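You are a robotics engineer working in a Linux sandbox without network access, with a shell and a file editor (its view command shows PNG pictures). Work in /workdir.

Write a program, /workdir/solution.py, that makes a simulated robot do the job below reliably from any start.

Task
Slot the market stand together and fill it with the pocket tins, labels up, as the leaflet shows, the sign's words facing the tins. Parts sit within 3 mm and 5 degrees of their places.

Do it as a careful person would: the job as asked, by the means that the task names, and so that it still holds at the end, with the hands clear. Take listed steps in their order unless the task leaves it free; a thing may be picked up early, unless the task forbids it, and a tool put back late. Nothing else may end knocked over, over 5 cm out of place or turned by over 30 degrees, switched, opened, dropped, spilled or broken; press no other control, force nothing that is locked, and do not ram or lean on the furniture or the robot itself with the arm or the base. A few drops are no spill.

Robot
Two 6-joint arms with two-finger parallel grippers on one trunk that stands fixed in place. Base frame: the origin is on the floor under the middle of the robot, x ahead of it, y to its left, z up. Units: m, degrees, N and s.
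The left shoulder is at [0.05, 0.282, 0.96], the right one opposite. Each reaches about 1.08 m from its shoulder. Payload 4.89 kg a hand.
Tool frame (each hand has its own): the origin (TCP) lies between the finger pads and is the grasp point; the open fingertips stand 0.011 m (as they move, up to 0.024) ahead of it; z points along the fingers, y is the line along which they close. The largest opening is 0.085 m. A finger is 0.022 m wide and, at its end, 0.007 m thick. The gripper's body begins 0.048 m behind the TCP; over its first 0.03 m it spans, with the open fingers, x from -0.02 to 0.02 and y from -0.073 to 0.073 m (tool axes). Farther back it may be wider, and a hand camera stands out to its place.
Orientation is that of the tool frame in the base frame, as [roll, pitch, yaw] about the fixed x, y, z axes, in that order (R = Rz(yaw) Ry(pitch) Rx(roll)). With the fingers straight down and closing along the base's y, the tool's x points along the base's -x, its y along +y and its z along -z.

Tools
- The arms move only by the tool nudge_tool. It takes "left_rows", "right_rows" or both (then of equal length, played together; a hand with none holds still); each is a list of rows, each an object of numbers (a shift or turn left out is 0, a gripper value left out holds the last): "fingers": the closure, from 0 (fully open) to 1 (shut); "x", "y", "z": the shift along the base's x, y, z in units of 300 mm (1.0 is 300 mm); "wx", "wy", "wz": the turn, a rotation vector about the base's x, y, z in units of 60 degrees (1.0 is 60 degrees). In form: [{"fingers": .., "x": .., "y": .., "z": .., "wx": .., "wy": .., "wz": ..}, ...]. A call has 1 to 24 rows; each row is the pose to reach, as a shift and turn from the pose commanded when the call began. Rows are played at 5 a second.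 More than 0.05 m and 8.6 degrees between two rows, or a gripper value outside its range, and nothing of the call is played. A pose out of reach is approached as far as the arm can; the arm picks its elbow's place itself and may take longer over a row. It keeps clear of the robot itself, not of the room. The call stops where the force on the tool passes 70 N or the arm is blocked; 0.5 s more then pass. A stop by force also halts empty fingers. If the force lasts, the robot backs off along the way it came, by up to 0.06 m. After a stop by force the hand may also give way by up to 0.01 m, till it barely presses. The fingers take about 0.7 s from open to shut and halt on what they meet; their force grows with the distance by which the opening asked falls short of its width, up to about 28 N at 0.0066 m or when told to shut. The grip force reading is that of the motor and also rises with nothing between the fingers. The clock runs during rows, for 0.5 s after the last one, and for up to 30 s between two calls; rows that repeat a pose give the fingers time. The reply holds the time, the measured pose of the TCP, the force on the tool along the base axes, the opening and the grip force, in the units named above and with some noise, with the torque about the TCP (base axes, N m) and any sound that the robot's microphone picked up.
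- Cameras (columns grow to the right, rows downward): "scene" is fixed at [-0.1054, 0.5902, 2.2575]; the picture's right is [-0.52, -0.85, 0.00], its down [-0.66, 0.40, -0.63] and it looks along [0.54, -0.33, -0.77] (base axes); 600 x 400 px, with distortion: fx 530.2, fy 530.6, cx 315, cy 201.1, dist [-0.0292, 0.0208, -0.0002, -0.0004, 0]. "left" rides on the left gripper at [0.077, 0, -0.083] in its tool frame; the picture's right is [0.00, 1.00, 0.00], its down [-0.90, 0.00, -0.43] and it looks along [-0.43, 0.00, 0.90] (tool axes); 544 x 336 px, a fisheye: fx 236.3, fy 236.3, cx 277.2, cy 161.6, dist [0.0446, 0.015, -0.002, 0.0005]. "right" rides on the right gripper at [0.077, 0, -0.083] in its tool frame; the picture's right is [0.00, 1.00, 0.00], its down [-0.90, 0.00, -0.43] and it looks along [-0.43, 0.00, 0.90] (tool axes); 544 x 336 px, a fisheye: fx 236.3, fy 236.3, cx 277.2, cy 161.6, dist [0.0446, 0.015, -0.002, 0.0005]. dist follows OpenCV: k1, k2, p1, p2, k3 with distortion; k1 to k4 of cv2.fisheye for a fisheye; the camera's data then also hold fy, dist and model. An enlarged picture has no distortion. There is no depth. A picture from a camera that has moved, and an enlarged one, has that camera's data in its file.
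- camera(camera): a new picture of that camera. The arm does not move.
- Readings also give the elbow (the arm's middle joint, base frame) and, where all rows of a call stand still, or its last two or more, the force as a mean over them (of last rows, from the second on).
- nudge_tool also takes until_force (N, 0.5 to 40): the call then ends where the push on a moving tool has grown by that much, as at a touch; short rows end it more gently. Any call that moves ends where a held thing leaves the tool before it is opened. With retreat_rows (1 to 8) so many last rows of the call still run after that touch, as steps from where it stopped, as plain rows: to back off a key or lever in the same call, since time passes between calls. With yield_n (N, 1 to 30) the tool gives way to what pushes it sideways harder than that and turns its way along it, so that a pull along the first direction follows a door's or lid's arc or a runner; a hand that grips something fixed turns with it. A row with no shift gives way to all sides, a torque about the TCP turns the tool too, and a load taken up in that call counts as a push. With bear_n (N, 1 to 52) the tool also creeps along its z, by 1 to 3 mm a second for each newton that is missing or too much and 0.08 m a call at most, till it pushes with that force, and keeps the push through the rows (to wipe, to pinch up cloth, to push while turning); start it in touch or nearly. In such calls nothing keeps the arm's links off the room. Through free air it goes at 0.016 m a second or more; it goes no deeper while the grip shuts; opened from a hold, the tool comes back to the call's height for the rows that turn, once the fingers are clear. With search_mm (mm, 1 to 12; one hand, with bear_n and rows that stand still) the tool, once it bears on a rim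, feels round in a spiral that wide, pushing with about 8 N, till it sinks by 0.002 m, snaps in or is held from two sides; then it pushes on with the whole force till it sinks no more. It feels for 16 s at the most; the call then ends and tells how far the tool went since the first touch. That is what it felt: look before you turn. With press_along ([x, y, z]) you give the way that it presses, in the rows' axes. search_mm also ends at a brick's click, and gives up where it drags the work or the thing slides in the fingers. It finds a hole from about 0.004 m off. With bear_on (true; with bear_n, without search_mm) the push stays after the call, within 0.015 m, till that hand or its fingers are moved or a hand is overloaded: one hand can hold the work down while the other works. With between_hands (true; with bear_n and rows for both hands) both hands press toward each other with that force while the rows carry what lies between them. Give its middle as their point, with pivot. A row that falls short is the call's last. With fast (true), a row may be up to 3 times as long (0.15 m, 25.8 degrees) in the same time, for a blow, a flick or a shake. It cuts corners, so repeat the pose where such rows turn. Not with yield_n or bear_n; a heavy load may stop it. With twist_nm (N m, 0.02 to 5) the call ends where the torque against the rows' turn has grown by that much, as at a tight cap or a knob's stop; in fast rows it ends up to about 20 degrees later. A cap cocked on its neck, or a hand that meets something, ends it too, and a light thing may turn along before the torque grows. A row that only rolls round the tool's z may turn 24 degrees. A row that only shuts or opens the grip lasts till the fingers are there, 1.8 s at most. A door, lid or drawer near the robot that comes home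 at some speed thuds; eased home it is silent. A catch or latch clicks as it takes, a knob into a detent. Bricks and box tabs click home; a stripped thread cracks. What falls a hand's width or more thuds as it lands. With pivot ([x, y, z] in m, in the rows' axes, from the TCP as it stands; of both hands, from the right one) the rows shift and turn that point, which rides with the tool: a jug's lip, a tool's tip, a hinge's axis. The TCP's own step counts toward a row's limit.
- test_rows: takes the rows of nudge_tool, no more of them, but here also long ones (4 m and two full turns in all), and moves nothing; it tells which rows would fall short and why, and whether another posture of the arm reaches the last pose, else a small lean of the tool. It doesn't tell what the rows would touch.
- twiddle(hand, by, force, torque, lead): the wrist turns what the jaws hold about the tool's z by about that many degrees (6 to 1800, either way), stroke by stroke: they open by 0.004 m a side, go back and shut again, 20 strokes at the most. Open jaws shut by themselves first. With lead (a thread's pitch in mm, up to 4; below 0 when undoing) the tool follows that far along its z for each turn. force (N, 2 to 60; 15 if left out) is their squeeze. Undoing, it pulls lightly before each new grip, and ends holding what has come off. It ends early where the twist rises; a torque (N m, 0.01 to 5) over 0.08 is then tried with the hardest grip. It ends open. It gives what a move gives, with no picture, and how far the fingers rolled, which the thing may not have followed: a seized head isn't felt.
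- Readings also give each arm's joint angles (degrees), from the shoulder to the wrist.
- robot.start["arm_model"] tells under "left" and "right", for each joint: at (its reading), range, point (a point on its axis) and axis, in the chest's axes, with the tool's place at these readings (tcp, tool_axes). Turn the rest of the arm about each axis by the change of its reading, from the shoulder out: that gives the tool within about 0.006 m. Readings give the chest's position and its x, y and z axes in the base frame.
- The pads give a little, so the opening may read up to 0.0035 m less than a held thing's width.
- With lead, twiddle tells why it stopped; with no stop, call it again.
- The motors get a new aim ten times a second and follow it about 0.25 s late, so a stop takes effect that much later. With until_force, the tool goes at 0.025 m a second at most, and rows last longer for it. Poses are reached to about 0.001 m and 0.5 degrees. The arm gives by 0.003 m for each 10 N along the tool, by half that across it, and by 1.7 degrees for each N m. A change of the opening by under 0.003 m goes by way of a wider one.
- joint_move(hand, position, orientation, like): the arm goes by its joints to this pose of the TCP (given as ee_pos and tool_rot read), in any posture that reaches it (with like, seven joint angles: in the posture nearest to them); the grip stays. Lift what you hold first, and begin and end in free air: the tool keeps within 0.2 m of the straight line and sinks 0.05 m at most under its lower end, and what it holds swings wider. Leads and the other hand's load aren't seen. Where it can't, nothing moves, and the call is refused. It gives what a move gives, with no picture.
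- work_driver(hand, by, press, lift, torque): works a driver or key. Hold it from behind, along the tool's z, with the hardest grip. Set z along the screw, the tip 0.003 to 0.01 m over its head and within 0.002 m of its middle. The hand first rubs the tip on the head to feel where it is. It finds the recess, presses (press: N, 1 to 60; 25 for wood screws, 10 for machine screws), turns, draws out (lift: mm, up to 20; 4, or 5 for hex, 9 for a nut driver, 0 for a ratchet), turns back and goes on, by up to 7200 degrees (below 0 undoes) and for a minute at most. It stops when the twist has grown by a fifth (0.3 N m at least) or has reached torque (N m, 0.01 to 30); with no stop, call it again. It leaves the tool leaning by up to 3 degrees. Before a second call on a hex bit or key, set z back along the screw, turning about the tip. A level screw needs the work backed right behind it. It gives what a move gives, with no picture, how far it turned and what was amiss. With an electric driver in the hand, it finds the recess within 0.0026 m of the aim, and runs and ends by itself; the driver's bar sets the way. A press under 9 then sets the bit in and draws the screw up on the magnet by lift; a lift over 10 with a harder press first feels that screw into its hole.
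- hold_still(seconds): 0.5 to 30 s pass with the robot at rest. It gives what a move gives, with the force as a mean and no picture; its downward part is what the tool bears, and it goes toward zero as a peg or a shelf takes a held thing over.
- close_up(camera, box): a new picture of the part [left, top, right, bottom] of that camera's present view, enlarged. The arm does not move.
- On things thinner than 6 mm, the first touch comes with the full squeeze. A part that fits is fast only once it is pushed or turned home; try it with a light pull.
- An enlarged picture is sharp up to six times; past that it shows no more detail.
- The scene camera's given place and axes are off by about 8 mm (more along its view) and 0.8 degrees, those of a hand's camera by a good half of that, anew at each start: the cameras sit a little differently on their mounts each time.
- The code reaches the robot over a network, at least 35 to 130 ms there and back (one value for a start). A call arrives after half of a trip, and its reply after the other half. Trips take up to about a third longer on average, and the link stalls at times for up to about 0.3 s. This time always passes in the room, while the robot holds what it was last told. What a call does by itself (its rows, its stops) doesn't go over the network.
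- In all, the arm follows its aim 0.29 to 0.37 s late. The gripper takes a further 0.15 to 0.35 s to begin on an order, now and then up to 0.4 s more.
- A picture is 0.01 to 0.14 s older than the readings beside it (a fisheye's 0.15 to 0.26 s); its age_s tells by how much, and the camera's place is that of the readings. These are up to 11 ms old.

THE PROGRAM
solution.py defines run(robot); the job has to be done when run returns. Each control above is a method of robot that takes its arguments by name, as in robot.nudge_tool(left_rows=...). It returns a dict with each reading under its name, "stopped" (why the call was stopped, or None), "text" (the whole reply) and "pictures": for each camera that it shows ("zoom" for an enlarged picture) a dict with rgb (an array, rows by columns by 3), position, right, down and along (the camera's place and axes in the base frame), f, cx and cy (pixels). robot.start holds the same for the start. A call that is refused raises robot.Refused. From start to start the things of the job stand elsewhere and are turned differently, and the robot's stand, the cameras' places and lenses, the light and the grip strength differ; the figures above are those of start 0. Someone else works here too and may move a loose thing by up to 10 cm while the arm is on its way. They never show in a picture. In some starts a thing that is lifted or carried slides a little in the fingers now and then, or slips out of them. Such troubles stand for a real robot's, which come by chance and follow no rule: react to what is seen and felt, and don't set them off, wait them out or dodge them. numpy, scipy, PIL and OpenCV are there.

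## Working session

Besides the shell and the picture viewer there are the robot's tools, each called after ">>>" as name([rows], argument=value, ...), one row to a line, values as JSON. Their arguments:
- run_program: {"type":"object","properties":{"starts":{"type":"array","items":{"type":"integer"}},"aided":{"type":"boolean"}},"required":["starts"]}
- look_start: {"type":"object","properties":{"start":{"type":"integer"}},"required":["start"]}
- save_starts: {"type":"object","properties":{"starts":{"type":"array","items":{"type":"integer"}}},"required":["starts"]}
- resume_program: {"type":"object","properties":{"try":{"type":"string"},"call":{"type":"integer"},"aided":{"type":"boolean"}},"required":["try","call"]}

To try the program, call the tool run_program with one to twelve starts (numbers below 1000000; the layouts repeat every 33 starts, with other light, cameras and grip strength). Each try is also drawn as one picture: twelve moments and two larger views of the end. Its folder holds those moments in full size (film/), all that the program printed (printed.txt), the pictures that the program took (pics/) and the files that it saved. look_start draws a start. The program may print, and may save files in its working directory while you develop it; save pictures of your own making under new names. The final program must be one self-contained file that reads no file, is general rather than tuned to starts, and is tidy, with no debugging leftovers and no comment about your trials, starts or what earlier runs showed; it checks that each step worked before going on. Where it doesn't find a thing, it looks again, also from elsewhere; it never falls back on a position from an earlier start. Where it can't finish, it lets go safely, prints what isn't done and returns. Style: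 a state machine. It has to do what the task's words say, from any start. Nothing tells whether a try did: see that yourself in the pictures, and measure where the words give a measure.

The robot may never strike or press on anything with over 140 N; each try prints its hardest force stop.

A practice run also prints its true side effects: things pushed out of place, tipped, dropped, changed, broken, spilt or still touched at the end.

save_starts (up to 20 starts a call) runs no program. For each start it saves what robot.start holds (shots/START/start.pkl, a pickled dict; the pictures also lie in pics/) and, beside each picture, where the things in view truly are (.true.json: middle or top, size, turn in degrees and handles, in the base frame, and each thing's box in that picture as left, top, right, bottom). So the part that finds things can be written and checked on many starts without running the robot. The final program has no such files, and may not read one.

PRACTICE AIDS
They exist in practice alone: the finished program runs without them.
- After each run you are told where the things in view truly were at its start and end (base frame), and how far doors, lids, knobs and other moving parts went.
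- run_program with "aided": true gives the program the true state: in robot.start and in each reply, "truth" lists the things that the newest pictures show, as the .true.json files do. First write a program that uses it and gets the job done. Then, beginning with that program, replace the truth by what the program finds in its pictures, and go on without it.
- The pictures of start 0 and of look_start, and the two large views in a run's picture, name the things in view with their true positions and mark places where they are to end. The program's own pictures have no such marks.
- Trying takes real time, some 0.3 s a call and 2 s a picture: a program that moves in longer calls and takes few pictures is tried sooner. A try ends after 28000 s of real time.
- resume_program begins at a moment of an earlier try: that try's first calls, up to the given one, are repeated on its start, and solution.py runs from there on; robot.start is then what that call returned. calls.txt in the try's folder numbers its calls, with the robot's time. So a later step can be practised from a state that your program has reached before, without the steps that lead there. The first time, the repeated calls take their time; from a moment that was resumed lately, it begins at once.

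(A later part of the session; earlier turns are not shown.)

```bash
cd /workdir && ls && cat src/d_world.py
```

```text
__pycache__
_a.txt
_b.txt
_e.py
_p1.txt
_p2.txt
_t.py
_v.py
bev.py
cal0.pkl
core.py
dev.py
dv.py
ed.py
exp1.py
exp10.py
exp11.py
exp12.py
exp2.py
exp3.py
exp4.py
exp5.py
exp6.py
exp7.py
exp8.py
exp9.py
final_041.py
fitp.py
hook.py
keep_021.py
kin.py
lab.pkl
lg.sh
lib0.py
mk.sh
mont.py
off.py
pics
py.sh
resume.py
rs.py
runs
sg.py
shots
sl.sh
sm.py
solution.py
src
src_031
src_033
src_035
src_041
src_ctx_bak
st.py
start0
t1.py
t2.py
t_dry.py
t_fall.py
t_fit.py
t_hand.py
t_hard.py
t_lab.py
t_lean.py
t_meet.py
t_plan.py
t_reg.py
t_spot.py
t_srch.py
t_tins.py
t_why.py
tab.py
tab2.py
verbose.py
vis0.py
# ---------------------------------------------------------------- what stands on the desk

ROOM = [Solid(boxes_mm((-240, 560, -610, 620, -60, -22))),  # the desk
        Solid(boxes_mm((-900, 560, -700, -605, -60, 900))),  # the wall beside it
        Solid(boxes_mm((-900, 560, 582, 900, -60, 142), (-900, 560, 700, 900, 142, 260),
                       (-220, 120, 700, 1000, 142, 540)))]  # the counter on its other side, and what stands on it
BEHIND_PLINTH = Solid(boxes_mm((195, 560, -300, 250, -22, 40), (210, 560, -300, 250, -22, 270)))
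UNSEEN = Solid(boxes_mm((-240, 200, -610, 620, -22, 140)))
LOW_THINGS = Solid(boxes_mm((-240, 340, -610, 620, -22, 8)))
RACK = boxes_mm((-78, -52, -14, 14, 0, 13), (52, 78, -14, 14, 0, 13))
FIXTURES = {  # what a part comes on, in the part's frame
    SIDE: (RACK, boxes_mm((-140, 132, -71, 211, -9, 0))),
    SIGN: (RACK, boxes_mm((-136, 136, -19, 263, -9, 0))),
    SHELF: (boxes_mm((-64, -51, -45, 45, -8, 0), (51, 64, -45, 45, -8, 0)),)}
SPOTS = [(-0.03, -0.40), (-0.03, -0.20), (-0.10, 0.03), (0.0, 0.28)]
MORE_SPOTS = [(0.04, -0.25), (-0.14, -0.25), (-0.14, -0.48), (0.08, -0.48), (-0.14, 0.0), (0.05, 0.0),
              (-0.12, 0.22), (0.08, 0.22), (0.0, 0.42)]
SPINS = {SIDE: (0,), SHELF: (0, 180), SIGN: (0,), TIN: range(0, 360, 15)}  # turns that leave a thing the same
REST_Z = {SIDE: MAT_Z, SHELF: MAT_Z + 8 * MM, SIGN: MAT_Z}
FALLEN_ROLLS = {SIDE: range(-90, 91, 30), SIGN: range(-90, 91, 30), SHELF: range(-150, 181, 30), TIN: range(0, 181, 45)}


class Thing:
    def __init__(self, shape, pose, colour=None):
        self.shape, self.pose, self.colour, self.place = shape, pose, colour, None
        self.first_pose, self.astray = pose, False  # astray: it was lost and found again, and may lie anyhow
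        self.failed = []  # the tool's poses of grasps that came to nothing

    @property
    def solid(self):
        return Solid(self.shape.boxes, self.pose)

    @property
    def middle(self):
        return carry(self.pose, self.shape.middle)

    def outline(self, margin=0.0):
        return carry(self.pose, corners_of(self.shape.boxes, margin))


class Place:
    """Where a thing belongs: on the plinth, or on what fills the places below it."""

    headroom = 3 * MM  # how much too high a thing may be seen that sits here

    def __init__(self, name, shape, spot, depth, below=(), colour=None):
        self.name, self.shape, self.spot, self.depth = name, shape, spot, depth
        self.below, self.colour, self.thing, self.tries = below, colour, None, 0

    @property
    def rise(self):
        """How much too high a thing lies that has not gone in."""
        return self.depth

    def home(self):
        points = [carry(place.thing.pose, self.spot) for place in self.below]
        if self.shape is TIN:
            return shift(*points[0])
        x, y, _ = points[1] - points[0]
        return shift(*np.mean(points, axis=0)) @ turn("z", np.degrees(np.arctan2(y, x)))

    def holds(self, pose):
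        """Whether a thing at this pose sits here."""
        home = self.home()
        x, y, z = carry(pose, self.shape.middle) - carry(home, self.shape.middle)
        angle = min(gap_between(pose, home @ turn("z", spin))[1] for spin in SPINS[self.shape])
        straight = tilt_of(pose) < 4.5 if self.shape.round else angle < 2.5
        return np.hypot(x, y) < 4.5 * MM and -5 * MM < z < self.headroom and straight

    def cradles(self, pose):
        """Whether a thing at this pose has only to be slid home."""
        return False

    def fill(self, thing):
        thing.pose, thing.place, self.thing = self.home(), self, thing

    def empty(self):
        self.thing.place, self.thing = None, None


class Groove(Place):
    """A side's place in the plinth."""

    headroom = 5 * MM

    def __init__(self, name, y, ground):
        super().__init__(f"{name} side", SIDE, (GROOVE_X, y, -GROOVE_DEPTH), GROOVE_DEPTH, [ground])

    def home(self):
        return self.below[0].thing.pose @ shift(*self.spot)


class Forks(Place):
    """The sign's place: the slots in the sides' posts. Its own notches then drop over the slots' floors."""

    rise = NOTCH

    def __init__(self, sides):
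        super().__init__("sign", SIGN, (FORK_X, 0, SIGN_SEAT), FORK_TOP - SIGN_SEAT, sides)

    def notches(self, pose):
        """How far the notches of a sign at this pose are from where they belong: along it, across it and up."""
        points = np.array([(-GROOVE_Y, 0, 0), (GROOVE_Y, 0, 0)])
        return carry(inverse(self.home()) @ pose, points) - points

    def cradles(self, pose):
        return (np.abs(self.notches(pose)) < (12 * MM, 7 * MM, NOTCH + 4 * MM)).all()


class Rest(Place):
    """A spot at which a thing is set down for the time being."""

    def __init__(self, shape, pose):
        super().__init__("rest", shape, pose, 13 * MM if shape in (SIDE, SIGN) else 2 * MM)

    def home(self):
        return self.spot


def places_on(plinth):
    """The places in the leaflet's order."""
    ground = Place("plinth", PLINTH, None, 0)
    ground.thing = plinth
    sides = [Groove("left", GROOVE_Y, ground), Groove("right", -GROOVE_Y, ground)]
    shelves = [Place(f"{name} shelf", SHELF, (x, 0, z), TAB_HEIGHT, sides)
               for name, (x, z) in zip(("lowest", "middle", "top"), TABS)]
    tins = [Place(f"{colour} tin {number}", TIN, (x, 0, POCKET_FLOOR), 11 * MM - POCKET_FLOOR, [shelf], colour)
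            for colour, shelf in zip(ROW_COLOURS, shelves) for number, x in enumerate(POCKETS, 1)]
    return sides + shelves + tins + [Forks(sides)]


def salve_of(r, g, b):
    return "lavender" if b > g else "comfrey" if g > r else "calendula"


def label_of(pose, view, solids=()):
    """Which salve the label at this pose stands for; None if no printed label is seen there."""
    x, y = np.mgrid[-16:17:1.0, -16:17:1.0].reshape(2, -1)
    points = carry(pose, np.c_[x, y, np.full_like(x, 19)][np.hypot(x, y) < 16.5] * MM)
    points = points[view.shows(points, solids)]
    if len(points) < 300:
        return None
    colours = view.colours(points)
    r, g, b = np.median(colours, axis=0)
    darkest = colours[:, np.argmin((r, g, b))]
    white = np.percentile(darkest, 96) - np.median(darkest)
    lettering = np.percentile(darkest - median_filter(darkest, 13), 90)
    log("label", pose[:3, 3] * 1e3, (r, g, b), "printed %.2f %.3f" % (white / max(r, g, b), lettering / max(r, g, b)), level=2)  #dev
    return salve_of(r, g, b) if white > 0.2 * max(r, g, b) and lettering > 0.04 * max(r, g, b) else None


def could_be(colour, pose, view, solids=()):
    """Whether the colours at this pose are those of such a tin: its label, its band, or its bare bottom."""
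    sight = unit(carry(inverse(pose), view.camera[:3, 3]) - TIN.middle)
    if sight[2] > 0.5:
        return label_of(pose, view, solids) == colour
    around = np.arctan2(sight[1], sight[0]) + np.linspace(-0.8, 0.8, 15)
    radius, z = (12 * MM, 0) if sight[2] < -0.6 else (19.6 * MM, 5 * MM)
    points = carry(pose, np.c_[radius * np.cos(around), radius * np.sin(around), np.full_like(around, z)])
    rgb = np.median(view.colours(points), axis=0)
    vivid = np.ptp(rgb) / (rgb.max() + 1)
    log("tin colours", rgb, "%.2f" % sight[2], level=2)  #dev
    return vivid < 0.2 if sight[2] < -0.6 else vivid > 0.2 and salve_of(*rgb) == colour


def faced(pose, view, solids=()):
    """The sign's pose, turned round if need be so that its lettered, green-bordered face is where it is seen."""
    x, z = np.mgrid[-110:111:2.0, 16:61:2.0].reshape(2, -1)
    eye = carry(inverse(pose), view.camera[:3, 3])
    points = carry(pose, np.c_[x, np.full_like(x, np.copysign(3, eye[1])), z] * MM)
    points = points[view.shows(points, solids)]
    if len(points) < 600 or abs(eye[1]) < 0.2 * np.linalg.norm(eye):
        return pose
    r, g, _ = view.colours(points).T
    log("sign face", np.sign(eye[1]), "%.2f" % np.mean(g > r), len(points))  #dev
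    return pose if (np.mean(g > r) > 0.1) == (eye[1] < 0) else pose @ turn("z", 180)


class Desk:
    """The things that have been seen, and the fixtures that hold them."""

    def __init__(self):
        self.plinth = Thing(PLINTH, np.eye(4))
        self.anchor = self.plinth.pose  # where the plinth is; an arm at work may see it a little beside that
        self.things, self.lost, self.fixtures, self.leaflet = [], [], [], BEHIND_PLINTH
        self.places, self.surveyed = places_on(self.plinth), False

    def solids(self, *without):
        return [thing.solid for thing in [self.plinth, *self.things] if thing not in without]

    @property
    def stand(self):
        return [self.plinth] + [thing for thing in self.things if thing.place]

    def loose(self, shape, colour=None):
        return [t for t in self.things if t.shape is shape and not t.place and colour in (None, t.colour)]

    def lacks(self, shape, colour=None):
        """Whether fewer such things are known than there are places for them."""
        return (sum((thing.shape, thing.colour) == (shape, colour) for thing in self.things)
                < sum((place.shape, place.colour) == (shape, colour) for place in self.places))

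    def missing(self):
        return {place.shape for place in self.places if self.lacks(place.shape, place.colour)}

    def move_stand(self, pose):
        """The plinth is at this pose, and what is on it has gone along."""
        self.plinth.pose = shift(*pose[:2, 3]) @ turn("z", heading_of(pose))
        for place in self.places:
            if place.thing:
                place.thing.pose = place.home()

    def is_free(self, shape, pose, *without):
        """Whether a thing could be at this pose without being inside a known one."""
        shrink = 7 * MM if shape.round else 3 * MM
        reach = np.ptp(shape.skin, axis=0) / 2
        core = shape.middle + np.maximum(1 - shrink / reach, 0) * (shape.skin - shape.middle)
        apart = 0 if self.surveyed or shape.round else 8 * MM  # the parts come in racks, with room between them
        return clearance(carry(pose, core), [self.leaflet, *self.solids(*without)]) > apart

    def add(self, thing):
        if not self.surveyed:
            self.fixtures += [Solid(boxes, thing.pose) for boxes in FIXTURES.get(thing.shape, ())]
        for lost in self.lost:
            if (lost.shape, lost.colour) == (thing.shape, thing.colour):
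                thing.first_pose, thing.failed, thing.astray = lost.first_pose, lost.failed, True
                self.lost.remove(lost)
                break
        self.things.append(thing)

    def lose(self, thing):
        self.things.remove(thing)
        if self.lacks(thing.shape, thing.colour):
            self.lost.append(thing)

    def ghosts(self):
        """Where lost parts may still stand: as last seen, or straight below."""
        return [Solid(grown(thing.shape.boxes, 8 * MM), shift(z=-drop) @ thing.pose)
                for thing in self.lost if thing.shape is not TIN
                for drop in (0, thing.outline()[:, 2].min() - MAT_Z)]

    def notice_leaflet(self, view):
        """Tells whether a view shows the leaflet, and notes the room that it takes."""
        turns = [turn("z", heading) @ EASEL for heading in range(-24, 25, 2)]
        guesses = scan(LEAFLET, turns, [view], (0.13, -0.2), (0.32, 0.2), 4 * MM, 5)
        fit = best_fit(LEAFLET, guesses, [view], (5, 5, 2, 1, 1, 1), 5 * MM, self.solids())
        log("leaflet", fit and (ps(fit.pose), "%.2f" % fit.support, fit.count))  #dev
        if not fit or not fit.good(0.6, 60):
            return False
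        self.leaflet = Solid(grown(LEAFLET.boxes, 6 * MM), fit.pose)
        return True

    def refind(self, thing, view):
        """The best fit of a thing near where it was last seen."""
        guesses = [thing.pose]
        sigma, reach = ((6, 6, 6, 5, 5, 5), 8 * MM) if thing.astray else ((5, 5, 3, 1, 1, 3), 4 * MM)
        if thing.shape is TIN:
            sigma, reach, at = (5, 5, 8, 15, 15, 0), 4 * MM, thing.pose[:2, 3]
            posture = thing.pose if tilt_of(thing.pose) > 30 else np.eye(4)
            for height in (thing.pose[2, 3] - 0.006, thing.pose[2, 3] + 0.006):
                guesses += scan(TIN, [placed(posture, height * UP)], [view], at - 0.014, at + 0.014, 2 * MM, 1)
        return best_fit(thing.shape, guesses, [view], sigma, reach, self.solids(thing))

    def check_neighbours(self, thing, view):
        """Make sure of the tins that lie beside a thing, where the fingers have to go."""
        for tin in self.loose(TIN):
            if tin is not thing and clearance(carry(tin.pose, TIN.skin), [thing.solid], 0.05) < 0.05:
                fit = self.refind(tin, view)
                log("neighbour", ps(inverse(tin.pose) @ fit.pose), "%.2f" % fit.support, fit.count, level=2)  #dev
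                if fit.good(0.7, 35) and could_be(tin.colour, fit.pose, view):
                    tin.pose = fit.pose
        self.notice(TIN, view, thing.middle, 0.1)

    def fallen_guesses(self, lost, view, spot):
        shape, (x, y, _) = lost.shape, lost.pose[:3, 0]
        step, rise, count = (2.5 * MM, 0.035, 12) if shape.round else (5 * MM, 0.022, 4)
        low, high = np.maximum(spot[:2] - 0.16, (-0.25, -0.61)), np.minimum(spot[:2] + 0.16, (0.34, 0.6))
        near = [thing for thing in self.things if np.linalg.norm((thing.middle - spot)[:2]) < 0.2]
        top = max((thing.outline()[:, 2].max() for thing in near if thing.shape is not SIDE), default=0)
        heights = np.arange(DESK_Z + 6 * MM, max(min(top + 0.012, lost.middle[2]), 0.01), rise)
        for roll, height in itertools.product(FALLEN_ROLLS[shape], heights):
            headings = range(0, 360, 20 if roll % 180 else 360)
            if not shape.round:
                headings = np.degrees(np.arctan2(y, x)) + np.arange(-60, 61, 4)
            turns = [shape.resting(turn("xz", [roll, heading]), height) for heading in headings]
            yield from scan(shape, turns, [view], low, high, step, count)

    def notice_fallen(self, lost, view, spot):
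        """Add a lost thing if a view shows it near a spot, lying in whatever way and on whatever."""
        shape, solids = lost.shape, self.solids()
        pushed = () if shape.round else self.loose(TIN)  # a falling part may have knocked them aside
        sigma, reach = ((15, 15, 15, 12, 12, 0), 4 * MM) if shape.round else ((15, 15, 15, 12, 12, 12), 10 * MM)

        def plausible(pose):
            eye = view.camera[:3, 3]
            sight = unit(carry(pose, shape.middle) - eye)
            rounds = [thing.middle for thing in self.things if thing.shape.round]
            if tilt_of(pose) > 60:  # an empty pocket looks like a tin's bottom
                shelves = [thing for thing in self.things if thing.shape is SHELF]
                rounds += [carry(shelf.pose, (x, 0, POCKET_FLOOR)) for shelf in shelves for x in POCKETS]
            twin = any(np.linalg.norm(np.cross(middle - eye, sight)) < 0.016 for middle in rounds)
            sunk = carry(pose, shape.skin)[:, 2].min() < DESK_Z - 0.012
            return not sunk and not (twin and shape.round) and self.is_free(shape, pose, *pushed)

        def ranked(guesses):
            fits = [fit_pose(shape, guess, [view], sigma, reach, solids) for guess in guesses]
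            return sorted((fit for fit in fits if plausible(fit.pose)), key=lambda fit: -fit.merit)

        def convincing(fit):
            if shape is TIN:
                return fit.good(0.66, 40) and could_be(lost.colour, fit.pose, view, solids)
            return fit.good(0.72, 135)

        leans = [shift(*shape.middle) @ turn(axis, degrees) @ shift(*-shape.middle)
                 for axis, degrees in zip("xxxyy", (0, -10, 10, -10, 10))]
        rough = ranked(self.fallen_guesses(lost, view, spot))[:8]
        for fit in ranked(fit.pose @ lean for fit in rough for lean in leans):
            log("fallen?", shape.name, ps(fit.pose), "%.2f" % fit.support, fit.count, level=2)  #dev
            if convincing(fit):
                log("found fallen", shape.name, ps(fit.pose), "%.2f" % fit.support, fit.count)  #dev
                self.add(Thing(shape, fit.pose, lost.colour))
                break

    def tin_guesses(self, view, low, high):
        """Where upright tins may be: on the desk, on a mat or, once work has begun, on the stand."""
        guesses = scan(TIN, [shift(z=DESK_Z), shift(z=MAT_Z)], [view], low, high, 2.5 * MM, 24)
        for base in self.stand if self.surveyed else ():
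            outline = base.outline(0.01)[:, :2]
            if base.shape in (PLINTH, SHELF) and (outline.min(0) < high).all() and (outline.max(0) > low).all():
                top = base.outline()[:, 2].max()
                turns = [shift(z=top), shift(z=top - 5 * MM)]
                guesses += scan(TIN, turns, [view], outline.min(0), outline.max(0), 2.5 * MM, 6)
        return guesses

    def notice(self, shape, view, spot, radius):
        """Add the things of this shape that a view shows near a spot."""
        front, rear = (-0.24, 0.34) if shape is TIN else (-0.21, 0.2)
        low, high = np.maximum(spot[:2] - radius, (front, -0.6)), np.minimum(spot[:2] + radius, (rear, 0.6))
        if shape is TIN:
            guesses = self.tin_guesses(view, low, high)
            sigma, proof = (5, 5, 4, 8, 8, 0), (0.62, 30)
        else:
            headings = range(-180, 180, 3) if self.surveyed else range(-12, 13, 3)
            turns = [shift(z=REST_Z[shape]) @ turn("z", heading) for heading in headings]
            guesses = scan(shape, turns, [view], low, high, 4 * MM, 8)
            sigma, proof = (5, 5, 3, 0.5, 0.3, 3), (0.68, 100)
        for _ in range(2):  # a part that is found may explain why less is seen of the one behind it
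            fits = [fit_pose(shape, guess, [view], sigma, 4 * MM, self.solids()) for guess in guesses
                    if self.is_free(shape, guess)]
            known = len(self.things)
            for fit in sorted(fits, key=lambda fit: -fit.count):
                log("candidate", shape.name, ps(fit.pose), "%.2f" % fit.support, fit.count, level=2)  #dev
                if not fit.good(*proof) or not self.is_free(shape, fit.pose):
                    continue
                colour = label_of(fit.pose, view, self.solids()) if shape is TIN else None
                if colour or shape is not TIN:
                    self.add(Thing(shape, fit.pose, colour))
                    log("found", shape.name, colour or "", ps(fit.pose), "%.2f" % fit.support, fit.count)  #dev
            if len(self.things) == known or shape is TIN:
                break
```

```bash
cd /workdir && cat _t.py; echo ------; cat t_hard.py; echo ------; cat t_srch.py; echo -----; cat exp12.py; echo ----; cat ed.py; cat mk.sh
```

```text
from t_hard import *
for name,D,lost,v,spot in hard(int(sys.argv[1])):
    shape=lost.shape; solids=D.solids(); t=time.process_time()
    low, high = np.maximum(spot[:2] - 0.16, (-0.25, -0.61)), np.minimum(spot[:2] + 0.16, (0.34, 0.6))
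    G=[]
    for roll,h in itertools.product((0,180),np.arange(-0.016,0.06,0.022)):
        for g in scan(shape,[shape.resting(turn('xz',[roll,a]),h) for a in range(0,180,4)],[v],low,high,5*MM,4): G.append(g)
    sig=(15,15,15,12,12,12)
    F=sorted((fit_pose(shape,g,[v],sig,10*MM,solids) for g in G),key=lambda f:-f.merit)
    def show(tag,F): print(name,tag,'%.0fs'%(time.process_time()-t),' | '.join(re.sub(' +',' ','%s %.2f %d %s'%(ps(f.pose),f.support,f.count,'F' if D.is_free(shape,f.pose) else 'x')) for f in F[:2]),flush=True)
    show('r0',F)
    for rnd in range(3):
        L=[shift(*shape.middle)@turn(a,d)@shift(*-shape.middle) for a,d in zip('xxxyy',(0,-12,12,-10,10))]+[shift(x=s) for s in(-.012,.012)]
        best=[]
        for f in F:
            if all(gap_between(f.pose,b.pose)[0]>.004 or gap_between(f.pose,b.pose)[1]>3 for b in best): best.append(f)
        F=sorted(best[:5]+[fit_pose(shape,f.pose@l,[v],sig,10*MM,solids) for f in best[:5] for l in L],key=lambda f:-f.merit)
        show('r%d'%(rnd+1),F[:1])
------
from t_srch import *
HARD=[('042_start557',133,(136,138,140)),('042_start552',90,(93,)),('042_start553',91,(94,96)),('042_start560',139,(142,))]
def hard(part=None):
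    k=0
    for name,after,views in HARD:
        r=Run(name); first,_=search_views(r,after,1)
        for i in views:
            k+=1
            if part is None or k%2==part:
                job=restore(first[2],None); v=r.view(i)
                yield '%s.%d'%(name[-3:],i),job.desk,job.desk.lost[-1],v,spot_of(v)
------
from off import *
import sys
def search_views(r, after, n):
    """job at the first SEARCH after a call, and the views taken in SEARCH states from there on"""
    snaps=[s for s in r.snaps if s[0]>=after]; first=next(s for s in snaps if s[1]=='SEARCH')
    vs=[i for s,t in zip(snaps,snaps[1:]) if s[1]=='SEARCH' for i in range(s[0]+1,t[0]+1) if i in r.files]
    return first,vs[:n]
def spot_of(v):
    c,d=v.camera[:3,3],v.camera[:3,2]; return c+d*(MAT_Z-c[2])/d[2]
if __name__=='__main__':
  ims=[]
  for arg in sys.argv[2:]:
    name,after,n=arg.split(':'); r=Run(name); first,vs=search_views(r,int(after),int(n))
    for i in vs:
        job=restore(first[2],None); D=job.desk; lost=D.lost[-1]; v=r.view(i); t=time.process_time(); del LOG[:]; spot=spot_of(v)
        D.notice(lost.shape,v,spot,0.16)
        if lost in D.lost: D.notice_fallen(lost,v,spot)
        ok=lost not in D.lost
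        print(name,i,'lost',(lost.middle*1e3).round(),'spot',(spot[:2]*1e3).round(),'%.0fs'%(time.process_time()-t),re.sub(' +',' ',next((l for _,l in LOG if ('found' if ok else 'fallen') in l),''))[6:],flush=True)
        ims.append(cv2.putText(overlay(v,[(lost.shape,D.things[-1].pose)] if ok else []).copy(),'%s.%d'%(name[-3:],i),(200,30),0,1,(255,0,0),2))
  sheet(ims,4,name='pics/%s.png'%sys.argv[1],sc=.6)
-----

# let each shelf go once, where its way crosses the sign; no tins, no sign
places_on0 = places_on
def places_on(plinth): return [p for p in places_on0(plinth) if p.shape in (SIDE, SHELF)]
Job.review = lambda self: State.FINISH
Desk.lacks = lambda self, shape, colour=None: sum((t.shape, t.colour) == (shape, colour) for t in self.things) < {SIDE: 2, SHELF: 3, SIGN: 1, TIN: 3}[shape]
Desk.missing = lambda self: {s for s, n in ((SIDE, 2), (SHELF, 3), (SIGN, 1), (TIN, 9)) if sum(t.shape is s for t in self.things) < n}
MORE_SPOTS = []; MOST_TRIES = 5
carry0, play0 = Job.carry, Arm.play
DONE, ARMED, RNG = set(), [], []
def carry_(job):
    if not RNG: RNG.append(np.random.default_rng(int(abs(job.robot.start['left_ee_pos'][0]) * 1e6)))
    if job.place.shape is SHELF and job.place.name not in DONE and job.place.name in WHICH and job.desk.loose(SIGN):
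        DONE.add(job.place.name); job.park(job.other(job.arm)); ARMED.append((job, RNG[0].uniform(*RANGE)))
    return carry0(job)
def play_(arm, poses, opening=None, **k):
    if ARMED and ARMED[0][0].arm is arm and not k:
        job, d = ARMED.pop(); sign = job.desk.loose(SIGN)[0]
        fine = [(i, p) for i, (a, b) in enumerate(zip([arm.target] + poses, poses)) for p in steps(a, b, 0.002, 1)]
        i, at = min(fine, key=lambda e: abs(carry(inverse(sign.pose) @ e[1] @ inverse(job.grip), SHELF.middle)[1] - d))
        play0(arm, poses[:i] + [at] * 2); log('DROP', job.place.name, 'row %d of %d' % (i, len(poses)), ps(inverse(sign.pose) @ arm.pose @ inverse(job.grip)), level=0)
        play0(arm, [at] * 5, job.thing.shape.width(job.grip) + 0.02); play0(arm, [shift(z=0.02) @ p for p in poses[i:i + 3]], 0); play0(arm, [arm.target] * 3, 0)
        return 'the held thing left the tool'
    return play0(arm, poses, opening, **k)
Job.carry, Arm.play = carry_, play_
WHICH, RANGE = ('lowest shelf', 'middle shelf', 'top shelf'), (-0.035, 0.04)
----
def sub(path, old, new, count=1):
    path='/workdir/src/'+{'a':'a_geometry','b':'b_vision','c':'c_arm','d':'d_world','e':'e_plan','f':'f_job'}[path]+'.py'
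    s=open(path).read(); assert old in s, (path, old[:60]); open(path,'w').write(s.replace(old,new,count))
def between(path, a, b, new):
    path='/workdir/src/'+{'a':'a_geometry','b':'b_vision','c':'c_arm','d':'d_world','e':'e_plan','f':'f_job'}[path]+'.py'
    s=open(path).read(); i=s.index(a); j=s.index(b,i); open(path,'w').write(s[:i]+new+s[j:])
#!/bin/bash
# mk.sh [dev file ...] : build solution.py from src, with development hooks appended; mk.sh final : without them
cd /workdir; cat src/[a-z]_*.py > core.py; cat core.py hook.py > dev.py
if [ "$1" == final ]; then grep -v '#dev$' core.py > solution.py; else cat dev.py "$@" > solution.py; fi
python3 -m py_compile solution.py
```

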